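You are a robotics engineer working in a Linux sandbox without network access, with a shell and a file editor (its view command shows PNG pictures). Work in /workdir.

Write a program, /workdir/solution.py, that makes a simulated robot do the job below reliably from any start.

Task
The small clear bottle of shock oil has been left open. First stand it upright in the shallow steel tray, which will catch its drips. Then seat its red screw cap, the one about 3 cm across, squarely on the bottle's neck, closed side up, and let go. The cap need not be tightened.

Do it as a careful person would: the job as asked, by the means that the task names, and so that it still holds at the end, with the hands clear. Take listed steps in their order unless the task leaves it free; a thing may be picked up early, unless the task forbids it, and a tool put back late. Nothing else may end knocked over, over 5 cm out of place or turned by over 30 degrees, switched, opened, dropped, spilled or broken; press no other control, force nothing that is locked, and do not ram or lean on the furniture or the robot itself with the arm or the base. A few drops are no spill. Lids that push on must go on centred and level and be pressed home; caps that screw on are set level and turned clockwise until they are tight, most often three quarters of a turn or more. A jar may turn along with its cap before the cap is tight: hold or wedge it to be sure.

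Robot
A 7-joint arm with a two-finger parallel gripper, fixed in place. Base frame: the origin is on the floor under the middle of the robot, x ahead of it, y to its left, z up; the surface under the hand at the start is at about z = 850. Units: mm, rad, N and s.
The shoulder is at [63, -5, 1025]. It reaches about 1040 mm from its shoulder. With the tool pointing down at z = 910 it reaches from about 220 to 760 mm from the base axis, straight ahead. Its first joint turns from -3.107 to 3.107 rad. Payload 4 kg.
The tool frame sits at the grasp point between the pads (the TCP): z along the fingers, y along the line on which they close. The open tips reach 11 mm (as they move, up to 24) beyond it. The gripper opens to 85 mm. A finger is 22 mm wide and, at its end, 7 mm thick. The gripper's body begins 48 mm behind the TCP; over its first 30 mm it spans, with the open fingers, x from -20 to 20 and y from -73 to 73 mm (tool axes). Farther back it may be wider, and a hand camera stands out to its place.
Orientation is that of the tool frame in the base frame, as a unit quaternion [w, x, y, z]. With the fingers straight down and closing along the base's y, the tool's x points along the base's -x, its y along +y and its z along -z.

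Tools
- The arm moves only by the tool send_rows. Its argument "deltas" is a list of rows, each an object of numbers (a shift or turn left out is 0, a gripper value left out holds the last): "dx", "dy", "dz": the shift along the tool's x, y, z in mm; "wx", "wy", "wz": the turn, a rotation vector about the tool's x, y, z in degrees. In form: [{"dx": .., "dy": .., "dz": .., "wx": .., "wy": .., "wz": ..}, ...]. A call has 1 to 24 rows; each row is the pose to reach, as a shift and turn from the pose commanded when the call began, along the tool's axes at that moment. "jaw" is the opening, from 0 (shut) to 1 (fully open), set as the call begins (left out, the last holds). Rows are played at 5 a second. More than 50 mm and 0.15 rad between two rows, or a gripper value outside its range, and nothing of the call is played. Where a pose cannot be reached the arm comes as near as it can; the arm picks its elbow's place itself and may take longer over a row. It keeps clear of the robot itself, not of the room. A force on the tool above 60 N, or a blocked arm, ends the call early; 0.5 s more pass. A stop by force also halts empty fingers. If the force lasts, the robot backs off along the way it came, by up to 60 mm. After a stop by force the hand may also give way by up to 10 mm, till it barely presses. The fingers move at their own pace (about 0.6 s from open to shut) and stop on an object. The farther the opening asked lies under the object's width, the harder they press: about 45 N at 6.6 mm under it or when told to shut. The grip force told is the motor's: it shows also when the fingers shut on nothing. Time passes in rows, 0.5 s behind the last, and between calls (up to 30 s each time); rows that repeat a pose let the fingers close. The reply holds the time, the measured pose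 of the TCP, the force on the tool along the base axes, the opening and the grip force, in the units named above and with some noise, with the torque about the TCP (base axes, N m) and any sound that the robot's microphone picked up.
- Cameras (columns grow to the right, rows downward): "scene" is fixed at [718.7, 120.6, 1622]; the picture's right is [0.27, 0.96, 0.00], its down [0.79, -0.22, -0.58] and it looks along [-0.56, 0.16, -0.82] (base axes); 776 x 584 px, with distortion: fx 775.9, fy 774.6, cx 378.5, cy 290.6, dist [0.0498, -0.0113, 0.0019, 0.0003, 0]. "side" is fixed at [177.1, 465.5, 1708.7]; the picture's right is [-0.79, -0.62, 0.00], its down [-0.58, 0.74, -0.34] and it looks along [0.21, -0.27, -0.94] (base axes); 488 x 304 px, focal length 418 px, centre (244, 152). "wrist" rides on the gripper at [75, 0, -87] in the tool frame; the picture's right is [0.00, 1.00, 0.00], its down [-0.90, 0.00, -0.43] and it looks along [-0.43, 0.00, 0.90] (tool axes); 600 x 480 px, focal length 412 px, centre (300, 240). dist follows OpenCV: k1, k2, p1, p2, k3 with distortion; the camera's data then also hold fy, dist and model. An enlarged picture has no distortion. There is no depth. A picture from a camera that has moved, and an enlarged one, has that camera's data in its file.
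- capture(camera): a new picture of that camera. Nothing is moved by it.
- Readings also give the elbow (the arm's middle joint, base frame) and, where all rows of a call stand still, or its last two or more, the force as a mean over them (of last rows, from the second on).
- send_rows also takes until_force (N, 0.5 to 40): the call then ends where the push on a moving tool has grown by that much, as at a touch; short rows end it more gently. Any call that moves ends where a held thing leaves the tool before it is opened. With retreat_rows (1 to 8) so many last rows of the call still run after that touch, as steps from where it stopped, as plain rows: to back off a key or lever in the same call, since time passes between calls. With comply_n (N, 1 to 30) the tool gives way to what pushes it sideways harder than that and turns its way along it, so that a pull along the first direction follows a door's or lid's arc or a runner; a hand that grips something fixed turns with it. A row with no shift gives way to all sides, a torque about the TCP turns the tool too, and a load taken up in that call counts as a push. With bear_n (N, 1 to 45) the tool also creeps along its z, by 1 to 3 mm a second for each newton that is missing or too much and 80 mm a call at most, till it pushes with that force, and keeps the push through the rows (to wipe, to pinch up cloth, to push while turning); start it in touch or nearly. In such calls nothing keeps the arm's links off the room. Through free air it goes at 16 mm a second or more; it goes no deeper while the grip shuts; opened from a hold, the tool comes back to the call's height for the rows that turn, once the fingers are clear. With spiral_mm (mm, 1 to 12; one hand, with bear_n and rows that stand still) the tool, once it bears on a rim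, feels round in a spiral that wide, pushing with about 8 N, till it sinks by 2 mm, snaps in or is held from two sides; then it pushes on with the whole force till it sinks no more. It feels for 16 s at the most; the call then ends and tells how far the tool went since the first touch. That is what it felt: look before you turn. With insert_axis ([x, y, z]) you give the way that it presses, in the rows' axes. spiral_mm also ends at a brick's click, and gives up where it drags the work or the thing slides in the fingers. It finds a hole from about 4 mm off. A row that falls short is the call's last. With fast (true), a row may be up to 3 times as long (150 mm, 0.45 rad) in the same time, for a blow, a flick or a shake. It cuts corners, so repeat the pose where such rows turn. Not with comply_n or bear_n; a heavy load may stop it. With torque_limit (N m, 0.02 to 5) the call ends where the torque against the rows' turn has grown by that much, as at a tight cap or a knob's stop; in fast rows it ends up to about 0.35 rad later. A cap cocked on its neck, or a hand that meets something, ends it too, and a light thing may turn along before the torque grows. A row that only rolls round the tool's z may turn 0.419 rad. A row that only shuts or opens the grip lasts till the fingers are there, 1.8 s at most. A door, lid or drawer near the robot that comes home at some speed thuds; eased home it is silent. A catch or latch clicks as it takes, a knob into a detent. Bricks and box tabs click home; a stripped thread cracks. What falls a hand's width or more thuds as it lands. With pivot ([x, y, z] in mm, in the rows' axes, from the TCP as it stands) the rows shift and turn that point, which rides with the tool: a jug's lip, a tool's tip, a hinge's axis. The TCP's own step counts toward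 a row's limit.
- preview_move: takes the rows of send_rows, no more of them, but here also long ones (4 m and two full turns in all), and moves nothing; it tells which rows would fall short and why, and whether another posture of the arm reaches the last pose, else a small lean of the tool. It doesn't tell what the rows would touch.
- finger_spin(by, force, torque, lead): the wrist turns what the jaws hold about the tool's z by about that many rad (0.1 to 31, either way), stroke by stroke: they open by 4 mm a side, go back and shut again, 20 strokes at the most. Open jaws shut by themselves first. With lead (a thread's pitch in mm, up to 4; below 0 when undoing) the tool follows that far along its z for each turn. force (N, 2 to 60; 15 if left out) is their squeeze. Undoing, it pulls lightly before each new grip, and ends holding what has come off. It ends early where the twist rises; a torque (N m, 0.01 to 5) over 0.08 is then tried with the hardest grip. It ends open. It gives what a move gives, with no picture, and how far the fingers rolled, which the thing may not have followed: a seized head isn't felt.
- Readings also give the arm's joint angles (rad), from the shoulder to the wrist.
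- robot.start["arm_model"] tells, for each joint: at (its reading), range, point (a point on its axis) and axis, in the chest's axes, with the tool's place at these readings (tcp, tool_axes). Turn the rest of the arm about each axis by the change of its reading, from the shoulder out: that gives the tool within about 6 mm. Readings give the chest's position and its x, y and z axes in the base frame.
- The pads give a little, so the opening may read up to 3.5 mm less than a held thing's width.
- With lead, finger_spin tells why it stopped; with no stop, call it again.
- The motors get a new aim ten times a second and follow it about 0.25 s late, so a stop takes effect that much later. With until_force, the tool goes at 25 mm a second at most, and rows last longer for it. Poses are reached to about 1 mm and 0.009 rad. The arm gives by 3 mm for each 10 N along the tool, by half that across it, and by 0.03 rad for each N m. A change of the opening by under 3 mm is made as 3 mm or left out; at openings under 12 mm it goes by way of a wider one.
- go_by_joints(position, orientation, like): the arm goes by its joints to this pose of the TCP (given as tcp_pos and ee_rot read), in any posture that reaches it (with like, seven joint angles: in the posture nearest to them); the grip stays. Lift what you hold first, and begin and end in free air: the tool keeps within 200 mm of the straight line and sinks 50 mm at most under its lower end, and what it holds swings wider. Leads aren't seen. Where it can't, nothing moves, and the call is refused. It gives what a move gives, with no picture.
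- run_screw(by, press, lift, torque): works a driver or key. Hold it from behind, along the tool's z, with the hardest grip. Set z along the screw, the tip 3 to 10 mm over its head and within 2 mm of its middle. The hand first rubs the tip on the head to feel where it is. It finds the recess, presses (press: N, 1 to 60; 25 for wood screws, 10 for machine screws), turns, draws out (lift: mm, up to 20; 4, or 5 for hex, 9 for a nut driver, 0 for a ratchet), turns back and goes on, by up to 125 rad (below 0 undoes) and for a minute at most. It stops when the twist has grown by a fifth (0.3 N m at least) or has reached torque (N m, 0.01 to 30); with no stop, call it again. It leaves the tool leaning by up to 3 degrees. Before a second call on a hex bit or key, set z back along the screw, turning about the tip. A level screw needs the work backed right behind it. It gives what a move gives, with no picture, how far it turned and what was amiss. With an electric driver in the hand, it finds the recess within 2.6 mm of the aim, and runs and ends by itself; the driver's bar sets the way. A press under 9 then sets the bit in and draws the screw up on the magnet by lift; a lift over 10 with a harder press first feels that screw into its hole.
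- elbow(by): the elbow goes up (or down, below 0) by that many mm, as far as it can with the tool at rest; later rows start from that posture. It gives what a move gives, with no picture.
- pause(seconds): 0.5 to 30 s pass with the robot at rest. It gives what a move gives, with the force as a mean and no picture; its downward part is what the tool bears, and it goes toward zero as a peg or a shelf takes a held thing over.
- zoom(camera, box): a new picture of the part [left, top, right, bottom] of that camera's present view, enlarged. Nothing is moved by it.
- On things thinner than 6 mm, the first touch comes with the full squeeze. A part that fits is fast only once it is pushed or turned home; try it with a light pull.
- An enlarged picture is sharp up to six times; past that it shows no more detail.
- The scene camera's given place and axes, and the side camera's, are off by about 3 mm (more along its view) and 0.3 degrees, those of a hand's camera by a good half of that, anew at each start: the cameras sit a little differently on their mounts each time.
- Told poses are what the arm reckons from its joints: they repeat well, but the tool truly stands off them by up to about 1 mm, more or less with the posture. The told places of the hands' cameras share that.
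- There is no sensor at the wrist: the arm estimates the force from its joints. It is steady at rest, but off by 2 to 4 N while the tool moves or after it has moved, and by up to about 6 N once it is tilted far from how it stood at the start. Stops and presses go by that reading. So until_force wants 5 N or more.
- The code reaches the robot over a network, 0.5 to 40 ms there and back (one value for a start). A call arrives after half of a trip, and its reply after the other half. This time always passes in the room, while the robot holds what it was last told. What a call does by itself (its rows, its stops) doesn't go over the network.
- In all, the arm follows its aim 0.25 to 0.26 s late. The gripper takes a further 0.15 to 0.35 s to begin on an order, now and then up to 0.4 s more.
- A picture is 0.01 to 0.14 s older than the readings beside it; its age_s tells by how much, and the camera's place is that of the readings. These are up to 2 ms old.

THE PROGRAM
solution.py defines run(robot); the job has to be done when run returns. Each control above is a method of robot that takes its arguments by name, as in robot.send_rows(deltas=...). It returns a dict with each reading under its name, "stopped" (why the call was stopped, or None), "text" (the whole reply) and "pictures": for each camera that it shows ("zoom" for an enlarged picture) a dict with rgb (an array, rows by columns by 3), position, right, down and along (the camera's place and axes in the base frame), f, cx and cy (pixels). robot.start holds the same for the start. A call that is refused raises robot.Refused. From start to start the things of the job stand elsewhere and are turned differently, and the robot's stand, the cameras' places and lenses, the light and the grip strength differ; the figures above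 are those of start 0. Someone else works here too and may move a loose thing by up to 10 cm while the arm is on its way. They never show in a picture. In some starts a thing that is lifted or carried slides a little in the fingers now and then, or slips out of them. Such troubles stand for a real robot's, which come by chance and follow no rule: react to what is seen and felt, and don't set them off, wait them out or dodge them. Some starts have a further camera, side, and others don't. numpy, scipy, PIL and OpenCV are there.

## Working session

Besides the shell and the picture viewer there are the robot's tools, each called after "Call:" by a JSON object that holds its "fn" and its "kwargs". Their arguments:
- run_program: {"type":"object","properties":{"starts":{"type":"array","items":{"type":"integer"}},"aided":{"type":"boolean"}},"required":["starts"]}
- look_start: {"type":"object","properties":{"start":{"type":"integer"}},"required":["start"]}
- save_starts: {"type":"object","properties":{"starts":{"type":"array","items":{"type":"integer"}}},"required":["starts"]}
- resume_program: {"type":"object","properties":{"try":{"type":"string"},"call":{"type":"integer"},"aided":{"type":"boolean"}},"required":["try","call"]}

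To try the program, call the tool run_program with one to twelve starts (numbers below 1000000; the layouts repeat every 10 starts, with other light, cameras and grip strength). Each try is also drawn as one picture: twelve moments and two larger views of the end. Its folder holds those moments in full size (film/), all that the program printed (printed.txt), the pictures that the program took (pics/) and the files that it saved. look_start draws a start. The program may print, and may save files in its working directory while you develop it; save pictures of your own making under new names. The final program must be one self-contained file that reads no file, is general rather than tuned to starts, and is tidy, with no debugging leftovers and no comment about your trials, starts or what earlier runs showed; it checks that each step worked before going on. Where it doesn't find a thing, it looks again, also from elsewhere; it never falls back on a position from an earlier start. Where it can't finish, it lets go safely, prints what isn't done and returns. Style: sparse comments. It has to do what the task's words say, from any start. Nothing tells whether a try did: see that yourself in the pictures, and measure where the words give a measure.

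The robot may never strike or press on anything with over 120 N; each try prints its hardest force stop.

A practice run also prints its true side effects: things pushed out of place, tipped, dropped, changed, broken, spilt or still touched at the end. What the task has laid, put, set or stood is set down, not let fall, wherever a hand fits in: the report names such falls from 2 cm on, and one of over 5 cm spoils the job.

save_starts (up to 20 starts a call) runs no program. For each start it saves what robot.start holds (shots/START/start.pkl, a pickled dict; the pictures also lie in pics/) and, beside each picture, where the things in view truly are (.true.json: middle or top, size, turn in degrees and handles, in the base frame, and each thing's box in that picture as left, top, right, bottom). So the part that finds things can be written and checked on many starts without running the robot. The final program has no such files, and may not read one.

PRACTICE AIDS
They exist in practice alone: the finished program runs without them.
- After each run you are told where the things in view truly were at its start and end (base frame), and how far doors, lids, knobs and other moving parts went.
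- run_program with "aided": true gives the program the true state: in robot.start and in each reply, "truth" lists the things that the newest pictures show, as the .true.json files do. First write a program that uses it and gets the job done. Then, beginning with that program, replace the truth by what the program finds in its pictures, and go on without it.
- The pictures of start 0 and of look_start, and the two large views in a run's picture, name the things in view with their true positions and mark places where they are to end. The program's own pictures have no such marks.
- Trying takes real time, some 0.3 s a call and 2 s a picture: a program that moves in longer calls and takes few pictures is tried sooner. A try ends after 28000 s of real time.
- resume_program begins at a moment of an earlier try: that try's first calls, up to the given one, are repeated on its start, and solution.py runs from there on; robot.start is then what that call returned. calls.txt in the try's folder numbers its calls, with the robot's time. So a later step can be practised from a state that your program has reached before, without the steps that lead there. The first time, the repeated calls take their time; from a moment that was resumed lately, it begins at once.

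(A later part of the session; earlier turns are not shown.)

View /workdir/dev/m_scene0.png

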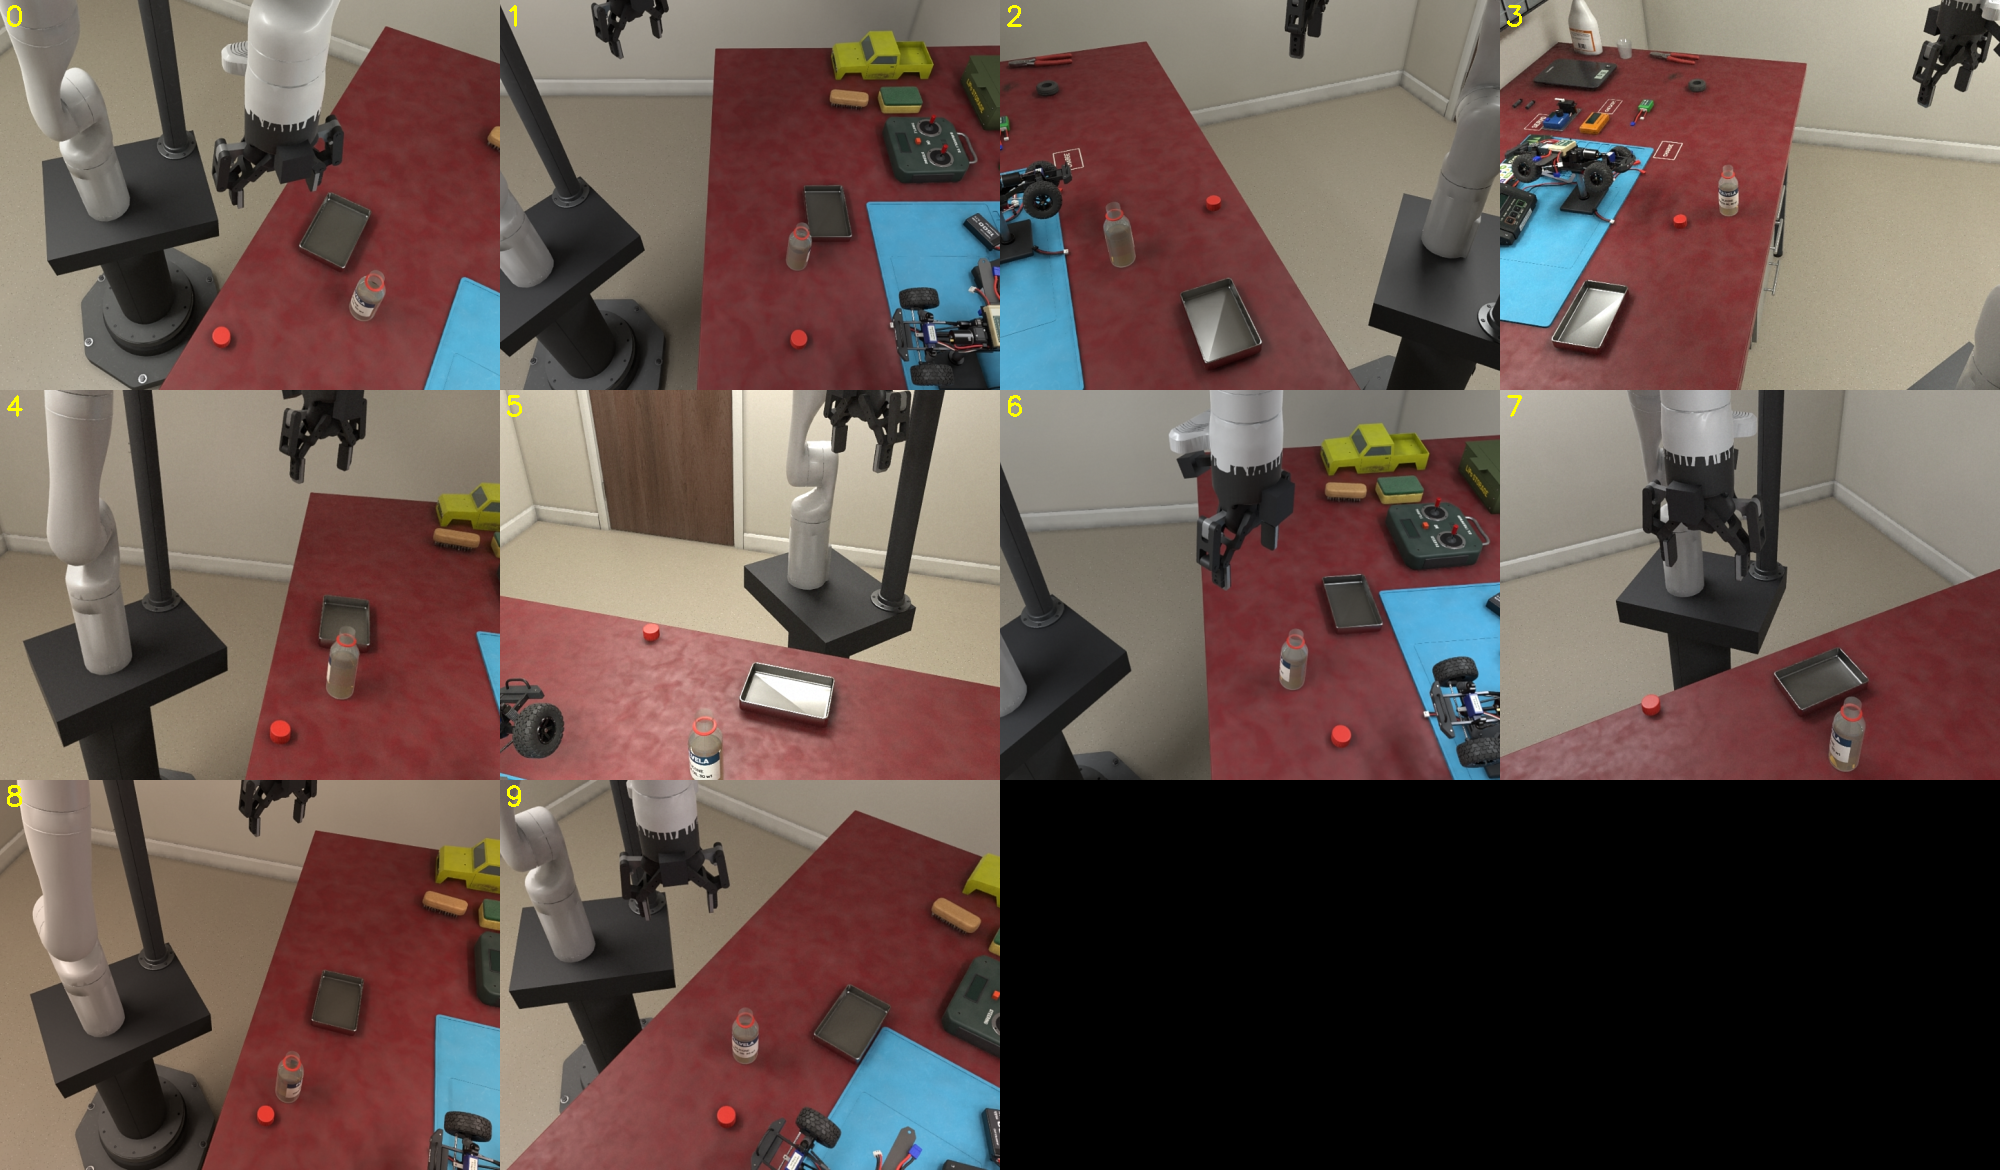

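View /workdir/dev/m_scene1.png

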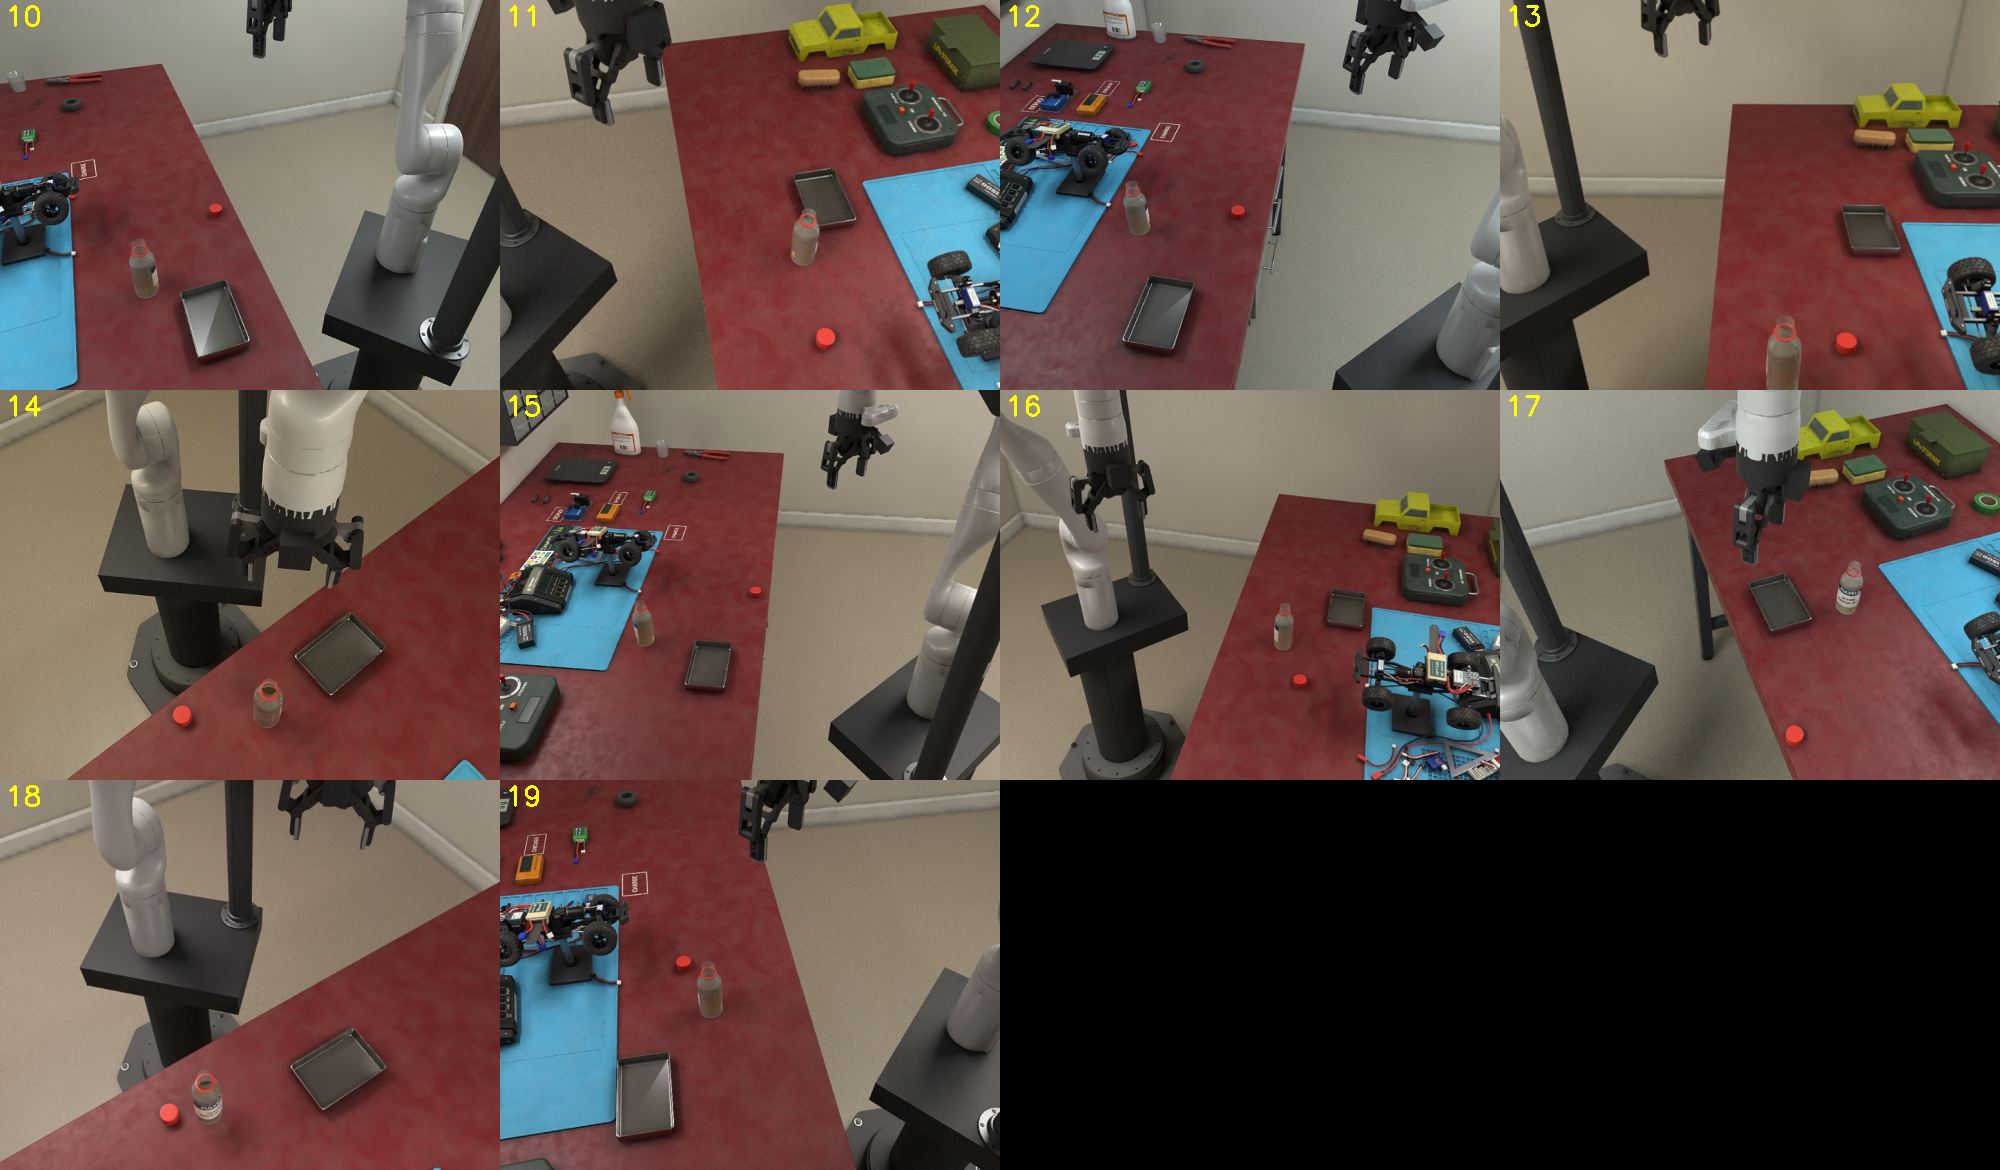

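View /workdir/dev/m_wrist0.png

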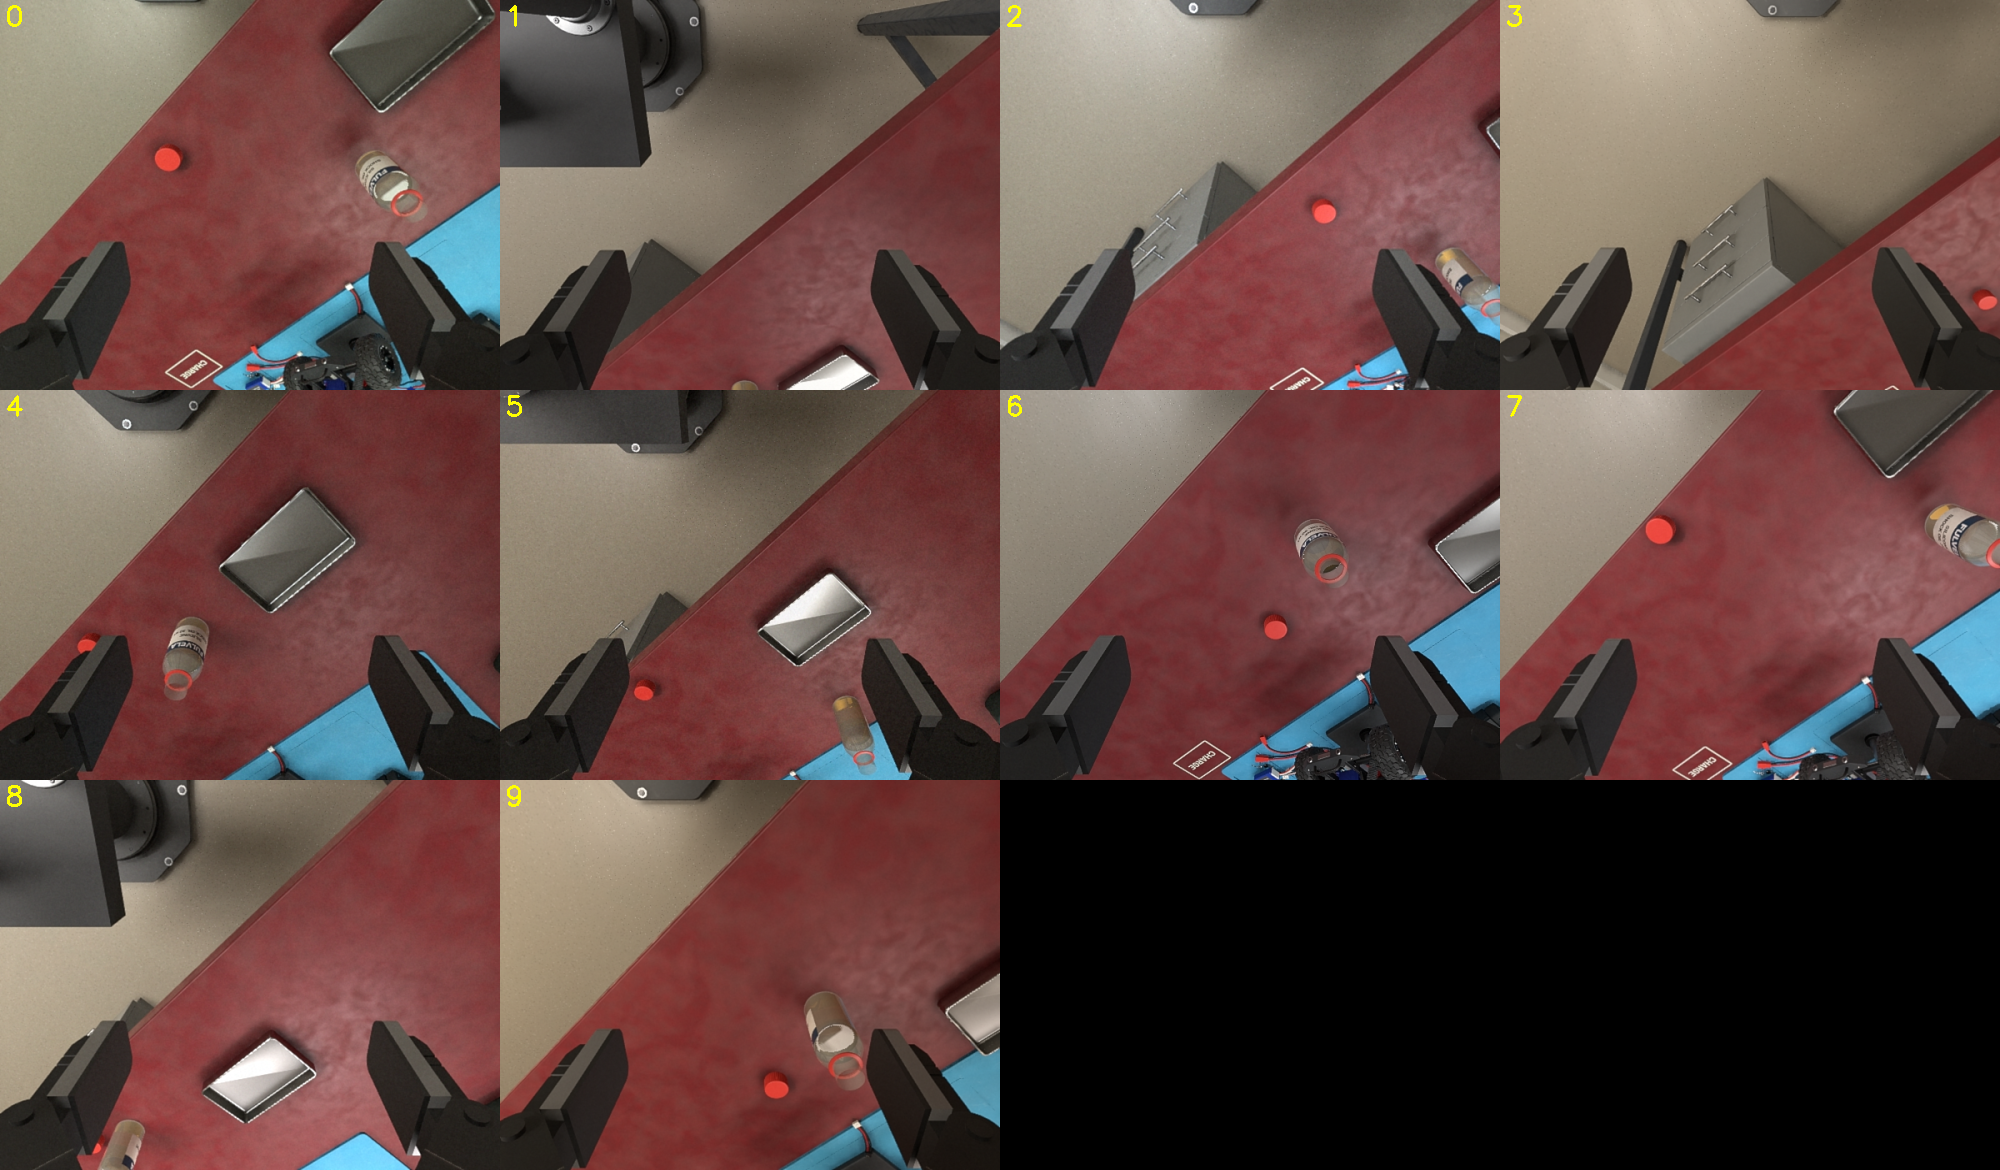

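```bash
cd /workdir; cat > dev/lib0.py <<'E'
import numpy as np, cv2, pickle
from scipy.spatial.transform import Rotation as Rot
def quat2R(q): return Rot.from_quat([q[1],q[2],q[3],q[0]]).as_matrix()
def down(yaw,pitch=0.0):
    # yaw: direction in which the camera looks
    return (Rot.from_euler('z',yaw,degrees=True)*Rot.from_euler('y',-pitch,degrees=True)).as_matrix()@np.diag([-1.,1,-1])
class A:
    def __init__(s,robot):
        s.r=robot; s.last=robot.start; s.log=[]
    @property
    def p(s): return np.array(s.last['tcp_pos'],float)
    @property
    def R(s): return quat2R(s.last['ee_rot'])
    def rows(s,rows,**k):
        s.last=s.r.send_rows(deltas=rows,**k)
        print('  ',s.last['tcp_pos'],s.last['force'],s.last['moment'],s.last['gripper_width'],s.last['gripper_force'],s.last['stopped'],list(s.last.get('pictures',{})))
        return s.last
    def move(s,p,R=None,step=35,jaw=None,**k):
        for it in range(4):
            R0=s.R; R1=R0 if R is None else R
            d=R0.T@(np.array(p,float)-s.p); w=Rot.from_matrix(R0.T@R1).as_rotvec()
            n=int(max(1,np.ceil(np.linalg.norm(d)/step),np.ceil(np.linalg.norm(w)/0.13)))
            rows=[]
            for i in range(1,min(n,24)+1):
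                a=d*i/n; b=np.degrees(w*i/n)
                rows.append(dict(dx=a[0],dy=a[1],dz=a[2],wx=b[0],wy=b[1],wz=b[2]))
                if jaw is not None: rows[-1]['jaw']=jaw
            s.rows(rows,**k)
            if n<=24: break
    def cap(s,name,cam='wrist',box=None):
        r=s.r.capture(camera=cam) if box is None else s.r.zoom(camera=cam,box=[int(b) for b in box])
        pic=r['pictures'][cam if box is None else 'zoom']
        s.log.append(dict(name=name,pic=pic,tcp=r['tcp_pos'],rot=r['ee_rot'],truth=r.get('truth'),text=r['text']))
        return pic
    def save(s): pickle.dump(s.log,open('log.pkl','wb'))
def proj(pic,P):
    d=np.array(P,float)-pic['position']
    z=d@pic['along']
    return np.array([pic['cx']+pic['f']*(d@pic['right'])/z,pic['cy']+pic['f']*(d@pic['down'])/z])
def aim(target,dist,yaw,pitch=0):
    R=down(yaw,pitch); al=R@np.array([-0.4291,0,0.9032])
    cam=np.array(target,float)-al*dist
    return cam-R@np.array([75,0,-87.]),R
def truth(robot,name):
    t=robot.start['truth']
    t=t['things'] if isinstance(t,dict) else t
    return [x for x in t if x['name']==name and 'centre' in x][0]
E
cat dev/lib0.py > solution.py; cat >> solution.py <<'E'
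def run(robot):
    a=A(robot)
    print(type(robot.start['truth']), [m for m in dir(robot) if not m.startswith('_')])
    b=np.array(truth(robot,'shock oil bottle')['centre']); c=np.array(truth(robot,'lid')['centre']); t=np.array(truth(robot,'steel parts tray')['centre'])
    def z(name,P,h):
        pic=a.cap(name); u=proj(pic,P); a.cap(name+'z',box=[u[0]-h*1.25,u[1]-h,u[0]+h*1.25,u[1]+h])
    top=[b[0],b[1],950]
    a.move(*aim(top,190,0)); print(a.last['text']); z('b1',top,60)
    a.move(*aim(top,190,45)); z('b2',top,60)
    a.move([b[0],b[1],990],down(45)); z('b3',top,90)
    a.move(*aim([b[0],b[1],920],220,45,40)); z('b4',[b[0],b[1],910],130); z('b5',top,48)
    a.move([b[0]-80,b[1]-80,1050],down(45));
    a.move(*aim(t,250,45)); z('t1',t,120)
    a.move(*aim(c,250,45)); z('c1',c,48)
    a.move([c[0],c[1],900],down(45)); z('c2',c,70)
    a.save()
E
```

```text
(no output)
```

Call:
{"fn": "run_program", "kwargs": {"starts": [0], "aided": true}}

```text
start 0: the program crashed; ended at 2 s after 2 calls; force stops 0; side effects: none; picture: runs/002_start0/film.png
truly, at the start (base frame, mm): shock oil bottle middle [455.0, 391.0, 906.0], turned -8.0 degrees; steel parts tray top [314.0, 399.0, 852.0], turned -45.0 degrees; lid middle [441.0, 159.0, 858.0], turned -45.0 degrees; steel parts tray middle [314.0, 399.0, 860.0], turned -45.0 degrees; front right wheel middle [644.0, 390.0, 966.0], turned to -0.0 degrees (shut 0.0, open 360.0); steering tie rod middle [670.0, 342.0, 957.0], turned to -0.0 degrees (shut 0.0, open 30.0); steering servo arm middle [676.0, 346.0, 962.0], turned to 0.0 degrees (shut 0.0, open 30.0); front left wheel middle [716.0, 317.0, 938.0], turned to -0.0 degrees (shut 0.0, open 360.0); battery strap middle [703.0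, 465.0, 1003.0], turned to 180.0 degrees (shut 0.0, open 180.0); light kit lead middle [656.0, 395.0, 859.0], turned -45.0 degrees; cream pack plug middle [705.0, 483.0, 1009.0], turned 142.0 degrees; pack wire middle [721.0, 460.0, 1002.0]; pack wire middle [724.0, 463.0, 1003.0]; crawler chassis middle [738.0, 412.0, 967.0], turned -45.0 degrees; battery pack middle [749.0, 422.0, 989.0], turned -45.0 degrees; crawler battery socket middle [725.0, 452.0, 948.0], turned 135.0 degrees
truly, at the end (base frame, mm): shock oil bottle middle [455.0, 391.0, 906.0], turned -8.0 degrees; steel parts tray top [314.0, 399.0, 852.0], turned -45.0 degrees; lid middle [441.0, 159.0, 858.0], turned -45.0 degrees; front right wheel middle [644.0, 390.0, 966.0], turned to -0.0 degrees (shut 0.0, open 360.0); steel parts tray middle [314.0, 399.0, 860.0], turned -45.0 degrees; battery strap middle [703.0, 465.0, 1003.0], turned to 180.0 degrees (shut 0.0, open 180.0); light kit lead middle [656.0, 395.0, 859.0], turned -45.0 degrees; cream pack plug middle [705.0, 483.0, 1009.0], turned 142.0 degrees; pack wire middle [721.0, 460.0, 1002.0]; pack wire middle [724.0, 463.0, 1003.0]; front left wheel middle [716.0, 317.0, 938.0], turned to -0.0 degrees (shut 0.0, open 360.0); crawler chassis middle [738.0, 412.0, 967.0], turned -45.0 degrees; battery pack middle [749.0, 422.0, 989.0], turned -45.0 degrees; work stand middle [736.0, 407.0, 905.0], turned -45.0 degrees; rear right wheel middle [753.0, 499.0, 966.0], turned to -0.0 degrees (shut 0.0, open 360.0); charger mode key middle [721.0, 564.0, 883.0], slid to -0.0 (shut 0.0, open 1.0)
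truly, parts that move: front right wheel turns from 0 (shut) to 360 (open) degrees: -0 at the start, -0 to -0 on the way, -0 at the end; steering tie rod turns from 0 (shut) to 30 (open) degrees: -0 at the start, -0 to -0 on the way, -0 at the end; steering servo arm turns from 0 (shut) to 30 (open) degrees: 0 at the start, 0 to 0 on the way, 0 at the end; front left wheel turns from 0 (shut) to 360 (open) degrees: -0 at the start, -0 to -0 on the way, -0 at the end; battery strap turns from 0 (shut) to 180 (open) degrees: 180 at the start, 180 to 180 on the way, 180 at the end; rear right wheel turns from 0 (shut) to 360 (open) degrees: -0 at the start, -0 to -0 on the way, -0 at the end; charger mode key slides from 0 (shut) to 1 (open) mm: -0 at the start, -0 to -0 on the way, -0 at the end
<class 'list'> ['Refused', 'start']
   [448.8, 391.1, 1034.3] [1.0, 0.7, 1.4] [0.11, 0.26, 0.05] 85.2 0.0 None []
clock: 1.8
tcp_pos: [448.8, 391.1, 1034.3]
ee_rot: [-0.001, -0.001, 1.0, -0.001]
force: [1.0, 0.7, 1.4]
moment: [0.11, 0.26, 0.05]
gripper_width: 85.2
gripper_force: 0.0
joint angles: [0.702, 0.613, -0.173, 1.049, 0.099, 1.489, 2.292]
elbow: [247.9, 151.1, 1369.9]
joints allow a turn about the tool's z of: [5.934, -0.873]
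chest position: [-0.1, 0.1, 1024.8]
chest axes: [[1.0, 0.0, 0.0], [0.0, 1.0, 0.0], [0.0, 0.0, 1.0]]
Traceback (most recent call last):
  File "solution.py", line 55, in run
    a.move(*aim(top,190,0)); print(a.last['text']); z('b1',top,60)
                                                    ~^^^^^^^^^^^^^
  File "solution.py", line 53, in z
    pic=a.cap(name); u=proj(pic,P); a.cap(name+'z',box=[u[0]-h*1.25,u[1]-h,u[0]+h*1.25,u[1]+h])
  File "solution.py", line 33, in cap
    s.log.append(dict(name=name,pic=pic,tcp=r['tcp_pos'],rot=r['ee_rot'],truth=r.get('truth'),text=r['text']))
                                            ~^^^^^^^^^^^
KeyError: 'tcp_pos'
```

```bash
cd /workdir; sed -i "s/tcp=r\['tcp_pos'\],rot=r\['ee_rot'\]/tcp=s.last['tcp_pos'],rot=s.last['ee_rot']/" dev/lib0.py
cat dev/lib0.py > solution.py; cat >> solution.py <<'E'
def run(robot):
    a=A(robot)
    b=np.array(truth(robot,'shock oil bottle')['centre']); c=np.array(truth(robot,'lid')['centre']); t=np.array(truth(robot,'steel parts tray')['centre'])
    def z(name,P,h):
        pic=a.cap(name); u=proj(pic,P); a.cap(name+'z',box=[u[0]-h*1.25,u[1]-h,u[0]+h*1.25,u[1]+h])
    top=[b[0],b[1],950]
    a.move(*aim(top,190,0)); z('b1',top,60); print(a.log[-1]['text'],a.log[-2]['text'])
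    a.move(*aim(top,190,-45)); z('b2',top,60)
    a.move([b[0],b[1],990],down(-45)); z('b3',top,90)
    a.move(*aim([b[0],b[1],920],220,-45,35)); z('b4',[b[0],b[1],910],130); z('b5',top,48); print(a.last['text'])
    a.move([b[0]-80,b[1]-80,1050],down(-45));
    a.move(*aim(t,250,-45)); z('t1',t,120)
    a.move(*aim(c,250,-45)); z('c1',c,48)
    a.move([c[0],c[1],900],down(-45)); z('c2',c,70)
    a.save()
E
```

```text
(no output)
```

Call:
{"fn": "run_program", "kwargs": {"starts": [0], "aided": true}}

```text
start 0: the program ran to its end; ended at 13 s after 24 calls; force stops 0; side effects: none; picture: runs/003_start0/film.png
truly, at the start (base frame, mm): shock oil bottle middle [455.0, 391.0, 906.0], turned -8.0 degrees; steel parts tray top [314.0, 399.0, 852.0], turned -45.0 degrees; lid middle [441.0, 159.0, 858.0], turned -45.0 degrees; steel parts tray middle [314.0, 399.0, 860.0], turned -45.0 degrees; front right wheel middle [644.0, 390.0, 966.0], turned to -0.0 degrees (shut 0.0, open 360.0); steering tie rod middle [670.0, 342.0, 957.0], turned to -0.0 degrees (shut 0.0, open 30.0); steering servo arm middle [676.0, 346.0, 962.0], turned to 0.0 degrees (shut 0.0, open 30.0); front left wheel middle [716.0, 317.0, 938.0], turned to -0.0 degrees (shut 0.0, open 360.0); battery strap middle [703.0, 465.0, 1003.0], turned to 180.0 degrees (shut 0.0, open 180.0); light kit lead middle [656.0, 395.0, 859.0], turned -45.0 degrees; cream pack plug middle [705.0, 483.0, 1009.0], turned 142.0 degrees; pack wire middle [721.0, 460.0, 1002.0]; pack wire middle [724.0, 463.0, 1003.0]; crawler chassis middle [738.0, 412.0, 967.0], turned -45.0 degrees; battery pack middle [749.0, 422.0, 989.0], turned -45.0 degrees; crawler battery socket middle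 [725.0, 452.0, 948.0], turned 135.0 degrees
truly, at the end (base frame, mm): shock oil bottle middle [455.0, 391.0, 906.0], turned -8.0 degrees; steel parts tray top [314.0, 399.0, 852.0], turned -45.0 degrees; lid middle [441.0, 159.0, 858.0], turned -45.0 degrees; steel parts tray middle [314.0, 399.0, 860.0], turned -45.0 degrees; front right wheel middle [644.0, 390.0, 966.0], turned to -0.0 degrees (shut 0.0, open 360.0); front left wheel middle [716.0, 317.0, 938.0], turned to -0.0 degrees (shut 0.0, open 360.0); light kit lead middle [656.0, 395.0, 859.0], turned -45.0 degrees; motor lead middle [763.0, 287.0, 856.0], turned -45.0 degrees; charge lead socket middle [798.0, 255.0, 857.0], turned 94.0 degrees; work stand middle [736.0, 407.0, 905.0], turned -45.0 degrees; crawler chassis middle [738.0, 412.0, 967.0], turned -45.0 degrees; pack balance lead middle [818.0, 304.0, 860.0], turned -44.0 degrees; small battery pack middle [839.0, 263.0, 860.0], turned -45.0 degrees; battery pack middle [749.0, 422.0, 989.0], turned -45.0 degrees; battery strap middle [703.0, 465.0, 1003.0], turned to 180.0 degrees (shut 0.0, open 180.0); servo extension lead middle [830.0, 316.0, 858.0], turned -42.0 degrees
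truly, parts that move: front right wheel turns from 0 (shut) to 360 (open) degrees: -0 at the start, -0 to -0 on the way, -0 at the end; steering tie rod turns from 0 (shut) to 30 (open) degrees: -0 at the start, -0 to -0 on the way, -0 at the end; steering servo arm turns from 0 (shut) to 30 (open) degrees: 0 at the start, 0 to 0 on the way, 0 at the end; front left wheel turns from 0 (shut) to 360 (open) degrees: -0 at the start, -0 to -0 on the way, -0 at the end; battery strap turns from 0 (shut) to 180 (open) degrees: 180 at the start, 180 to 180 on the way, 180 at the end; rear right wheel turns from 0 (shut) to 360 (open) degrees: -0 at the start, -0 to -0 on the way, -0 at the end; charger mode key slides from 0 (shut) to 1 (open) mm: -0 at the start, -0 to -0 on the way, -0 at the end; left steering knuckle turns from 0 (shut) to 28 (open) degrees: 0 at the start, 0 to 0 on the way, 0 at the end
   [449.1, 391.1, 1034.5] [0.8, 0.2, 1.5] [0.17, 0.2, 0.03] 85.2 0.0 None []
4.00 times; it has an f, cx and cy of its own taken
   [450.5, 394.8, 1034.9] [0.3, -0.1, -0.7] [0.13, 0.19, -0.02] 85.2 0.0 None []
   [454.2, 391.2, 989.5] [-0.6, 1.9, 0.7] [-0.15, -0.02, 0.01] 85.2 0.1 None []
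   [398.7, 447.9, 1000.8] [0.7, 0.2, 0.4] [0.26, 0.18, -0.15] 85.2 0.0 None []
clock: 6.3
tcp_pos: [398.7, 447.9, 1000.8]
ee_rot: [0.279, 0.365, 0.881, -0.112]
force: [0.7, 0.2, 0.4]
moment: [0.26, 0.18, -0.15]
gripper_width: 85.2
gripper_force: 0.0
joint angles: [1.299, 0.801, 0.199, 0.977, 0.428, 1.597, 1.175]
elbow: [146.9, 290.0, 1317.0]
joints allow a turn about the tool's z of: [4.887, -2.094]
chest position: [-0.1, 0.1, 1024.8]
chest axes: [[1.0, 0.0001, 0.0], [-0.0001, 1.0, 0.0], [0.0, 0.0, 1.0]]
   [374.1, 311.8, 1050.8] [0.1, -0.3, -0.2] [0.11, 0.06, -0.05] 85.2 0.0 None []
   [291.6, 421.7, 997.8] [0.4, 0.4, 0.4] [0.11, 0.15, 0.03] 85.2 0.1 None []
   [417.4, 182.3, 995.7] [-0.2, 1.0, -0.1] [-0.02, 0.05, 0.06] 85.2 0.1 None []
   [441.1, 158.5, 900.0] [0.9, 1.6, 0.2] [-0.16, 0.13, -0.01] 85.2 0.0 None []
```

```bash
cd /workdir; ls runs/003_start0 runs/003_start0/pics; cat > dev/mont.py <<'E'
import pickle,sys,cv2,numpy as np
def mont(ims,out,cols=3,W=600,H=480):
    r=[]
    for n,im in ims:
        k=min(W/im.shape[1],H/im.shape[0]); im=cv2.resize(im,None,fx=k,fy=k,interpolation=cv2.INTER_AREA if k<1 else cv2.INTER_CUBIC)
        c=np.zeros((H,W,3),np.uint8); c[:im.shape[0],:im.shape[1]]=im[:H,:W]
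        cv2.putText(c,str(n),(5,20),0,0.6,(255,255,0),1); r.append(c)
    while len(r)%cols: r.append(r[0]*0)
    cv2.imwrite(out,np.vstack([np.hstack(r[i:i+cols]) for i in range(0,len(r),cols)])[...,::-1])
if __name__=='__main__':
    L=pickle.load(open(sys.argv[1],'rb'))
    sel=sys.argv[3:]
    for l in L: print(l['name'],l['pic']['rgb'].shape,l['pic']['f'],end='; ')
    mont([(l['name'],l['pic']['rgb']) for l in L if not sel or l['name'] in sel],sys.argv[2])
E
python3 dev/mont.py runs/003_start0/log.pkl dev/a.png b1 b1z b2z b3 b3z b4 b4z b5z t1z c1z c2 c2z
```

```text
runs/003_start0:
calls.txt
film
film.png
log.pkl
pics
printed.txt
solution.py

runs/003_start0/pics:
000_scene.json
000_scene.png
000_side.json
000_side.png
000_wrist.json
000_wrist.png
002_wrist.json
002_wrist.png
003_zoom.json
003_zoom.png
005_wrist.json
005_wrist.png
006_zoom.json
006_zoom.png
008_wrist.json
008_wrist.png
009_zoom.json
009_zoom.png
012_wrist.json
012_wrist.png
013_zoom.json
013_zoom.png
014_wrist.json
014_wrist.png
015_zoom.json
015_zoom.png
018_wrist.json
018_wrist.png
019_zoom.json
019_zoom.png
022_wrist.json
022_wrist.png
023_zoom.json
023_zoom.png
025_wrist.json
025_wrist.png
026_zoom.json
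026_zoom.png
b1 (480, 600, 3) 412.4; b1z (480, 600, 3) 1649.7; b2 (480, 600, 3) 412.4; b2z (480, 600, 3) 1649.7; b3 (480, 600, 3) 412.4; b3z (480, 600, 3) 1099.8; b4 (480, 600, 3) 412.4; b4z (480, 600, 3) 761.4; b5 (480, 600, 3) 412.4; b5z (480, 600, 3) 2062.2; t1 (480, 600, 3) 412.4; t1z (480, 600, 3) 824.9; c1 (480, 600, 3) 412.4; c1z (480, 600, 3) 2062.2; c2 (480, 600, 3) 412.4; c2z (480, 600, 3) 1414.1; 
```

View /workdir/dev/a.png

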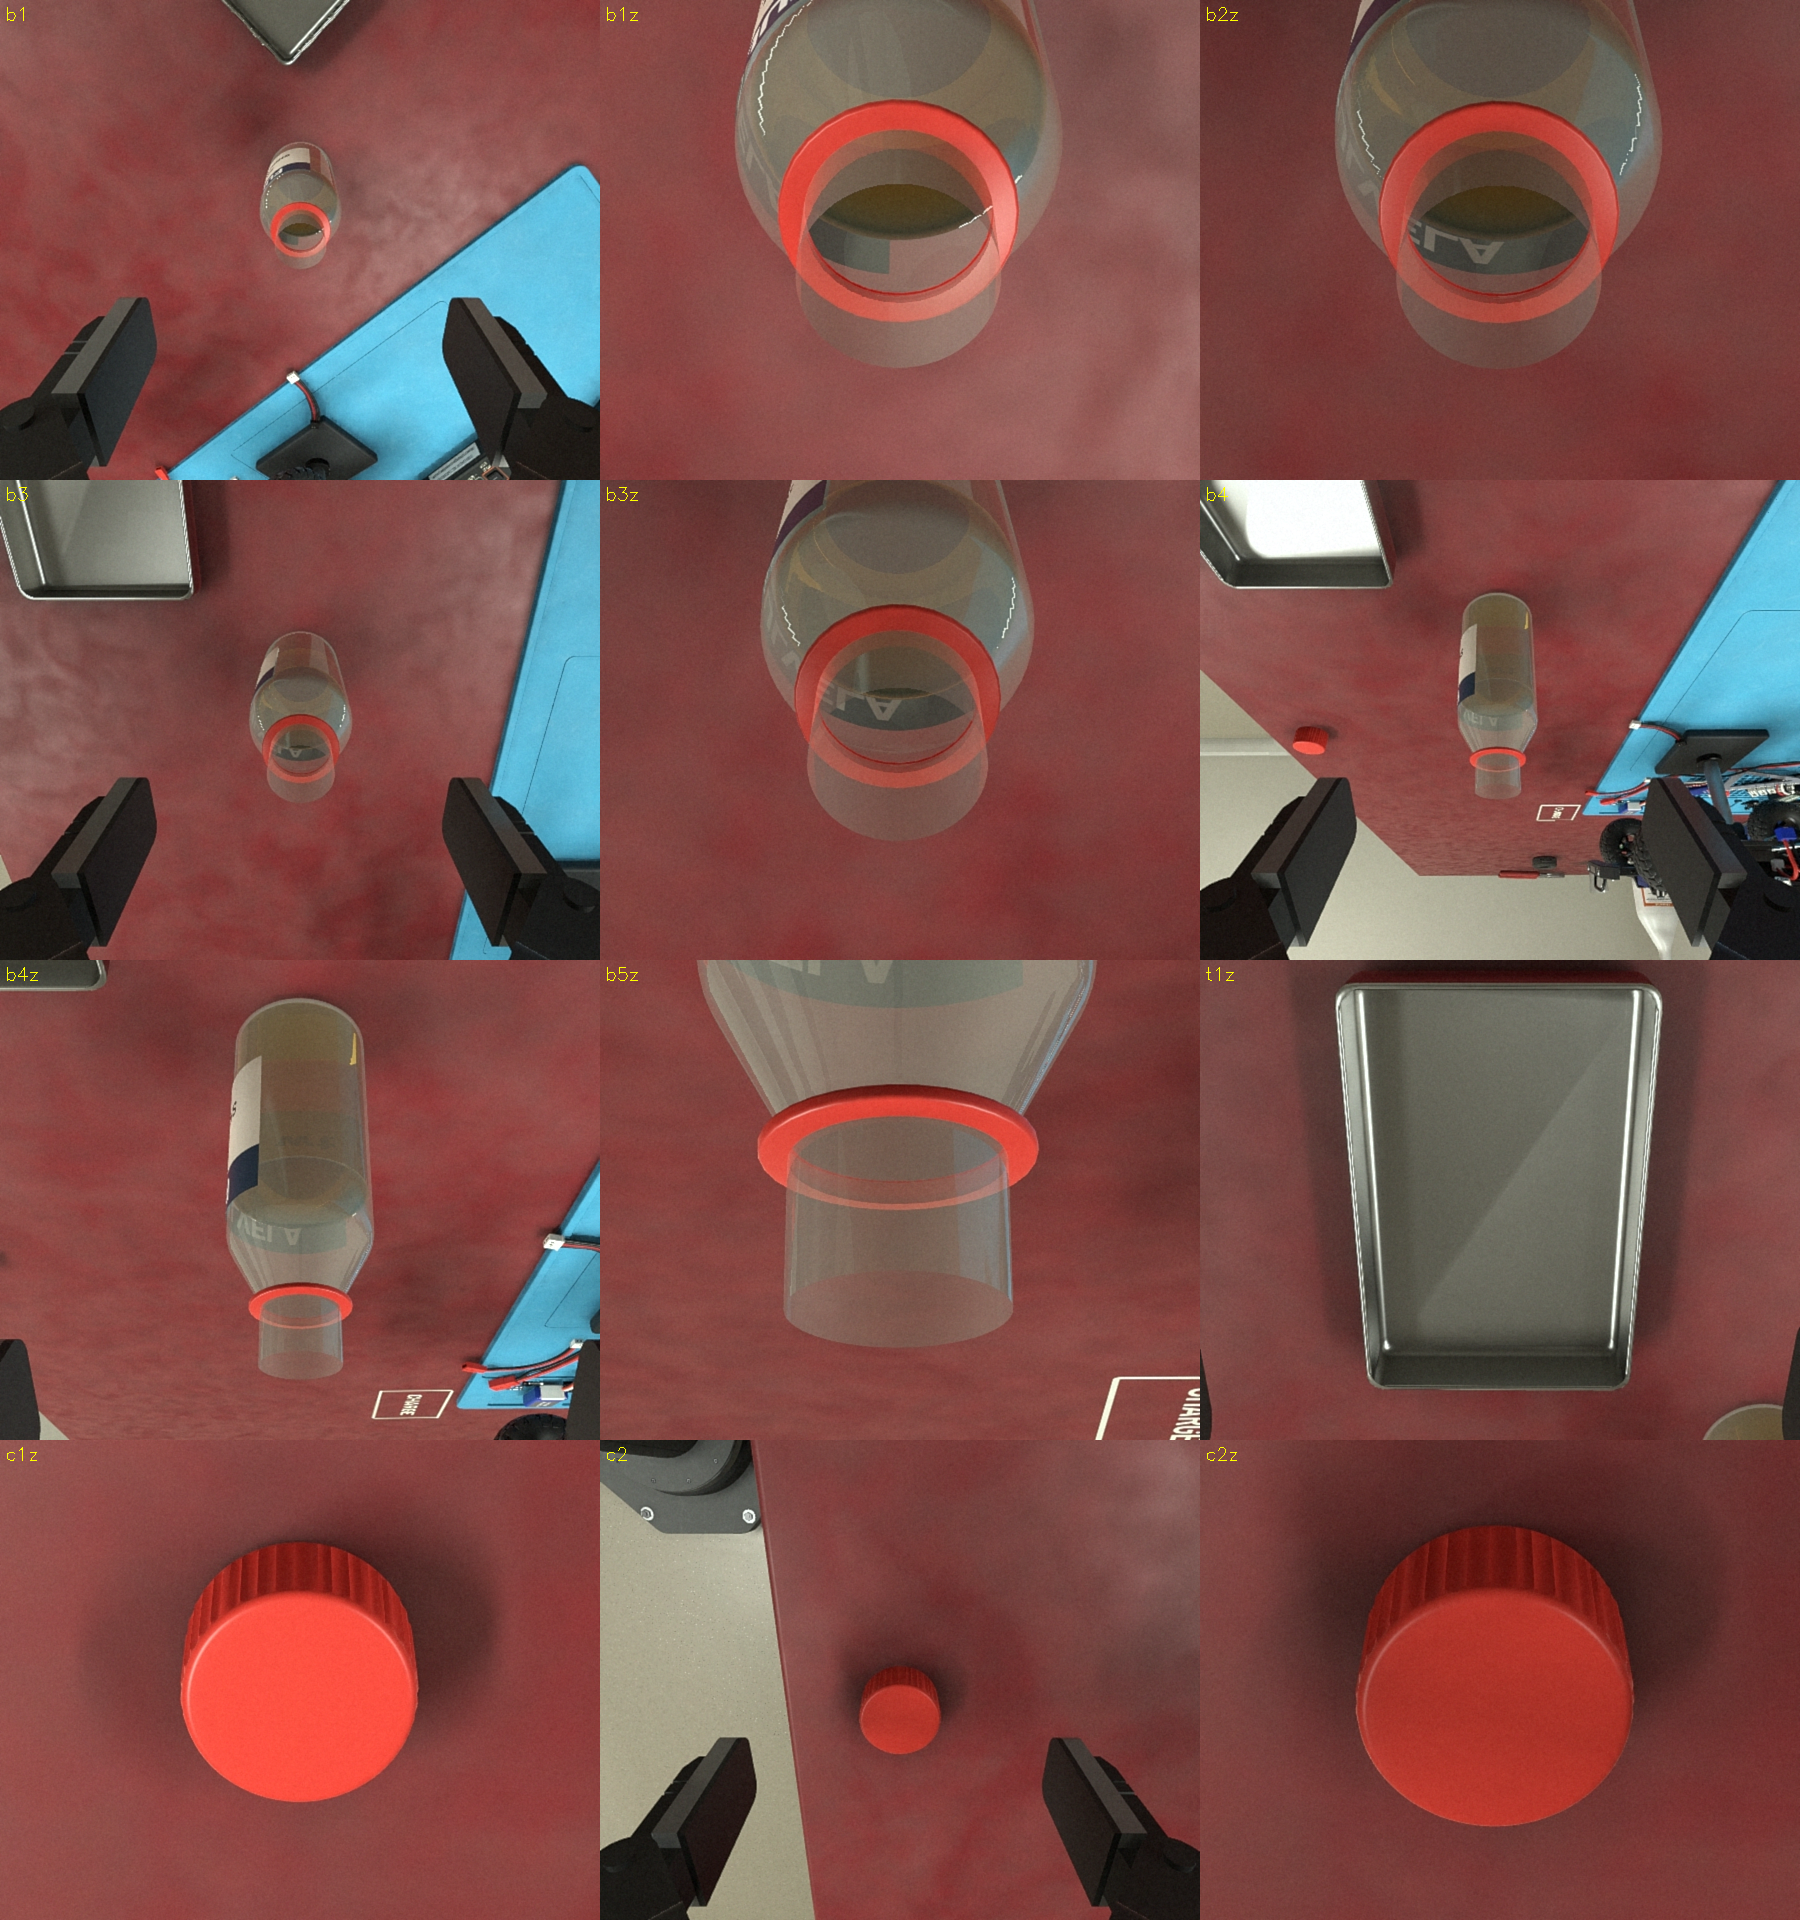

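```bash
cd /workdir; cat dev/lib0.py > solution.py; cat >> solution.py <<'E'
def tr(a,name,cam='wrist'):
    a.cap(name,cam); t=a.log[-1]['truth']
    o={}
    for x in t or []:
        if x['name'] in('shock oil bottle','lid','steel parts tray') and 'centre' in x: o[x['name'][:3]]=np.array(x['centre']); print('    T',name,x['name'],x['centre'],x.get('tilt'),x.get('foot_top_z'))
    return o
def run(robot):
    a=A(robot)
    try: go(a,robot)
    finally: a.save()
def go(a,robot):
    b=np.array(truth(robot,'shock oil bottle')['centre']); c=np.array(truth(robot,'lid')['centre']); t=np.array(truth(robot,'steel parts tray')['centre'])
    R=down(-10)
    still=lambda n,**k: a.rows([dict(dx=0,**k)]*n)
    def z(name,P,h):
        pic=a.log[-1]['pic']; u=proj(pic,P); a.cap(name+'z',box=[u[0]-h*1.25,u[1]-h,u[0]+h*1.25,u[1]+h])
    a.move([b[0],b[1],1000],R); b=tr(a,'b0')['sho']
    a.move([b[0],b[1],990],R)
    a.move([b[0],b[1],924],R,step=12); tr(a,'b1')
    for w in (50,44,41,38): still(3,jaw=w/85)
    tr(a,'b2')
    a.move([b[0],b[1],956],R,step=12); tr(a,'b3'); tr(a,'b3s','scene')
    a.move([t[0],t[1],956],R,step=20); tr(a,'b4')
    a.move([t[0],t[1],932],R,step=10)
    a.move([t[0],t[1],920],R,step=1,until_force=5); print(a.last['text'])
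    still(3); tr(a,'b5')
    still(4,jaw=1.0)
    a.move([t[0],t[1],1000],R); b=tr(a,'b6')['sho']
    a.move([c[0],c[1],1000],R); c=tr(a,'c0')['lid']
    a.move([c[0],c[1],900],R,jaw=50/85)
    a.move([c[0],c[1],877],R,step=6); tr(a,'c1')
    for w in (34,30,27,24): still(3,jaw=w/85)
    tr(a,'c2'); z('c2',[c[0],c[1],860],90)
    a.move([c[0],c[1],1010],R,step=20); tr(a,'c3')
    a.move([b[0],b[1],1010],R,step=25); b=tr(a,'c4')['sho']
    a.move([b[0],b[1],996],R,step=5); a.move([b[0],b[1],996],R,step=5); tr(a,'c5'); z('c5',[b[0],b[1],965],100)
    a.move([b[0],b[1],972],R,step=1,until_force=5); print(a.last['text'])
    still(3); tr(a,'c6'); z('c6',[b[0],b[1],955],100)
    still(4,jaw=50/85); tr(a,'c7'); z('c7',[b[0],b[1],955],100)
    a.move([b[0],b[1],1020],R,step=10); tr(a,'c8')
    a.move(*aim([b[0],b[1],950],200,-10,35)); tr(a,'c9'); z('c9',[b[0],b[1],955],50)
E
```

```text
(no output)
```

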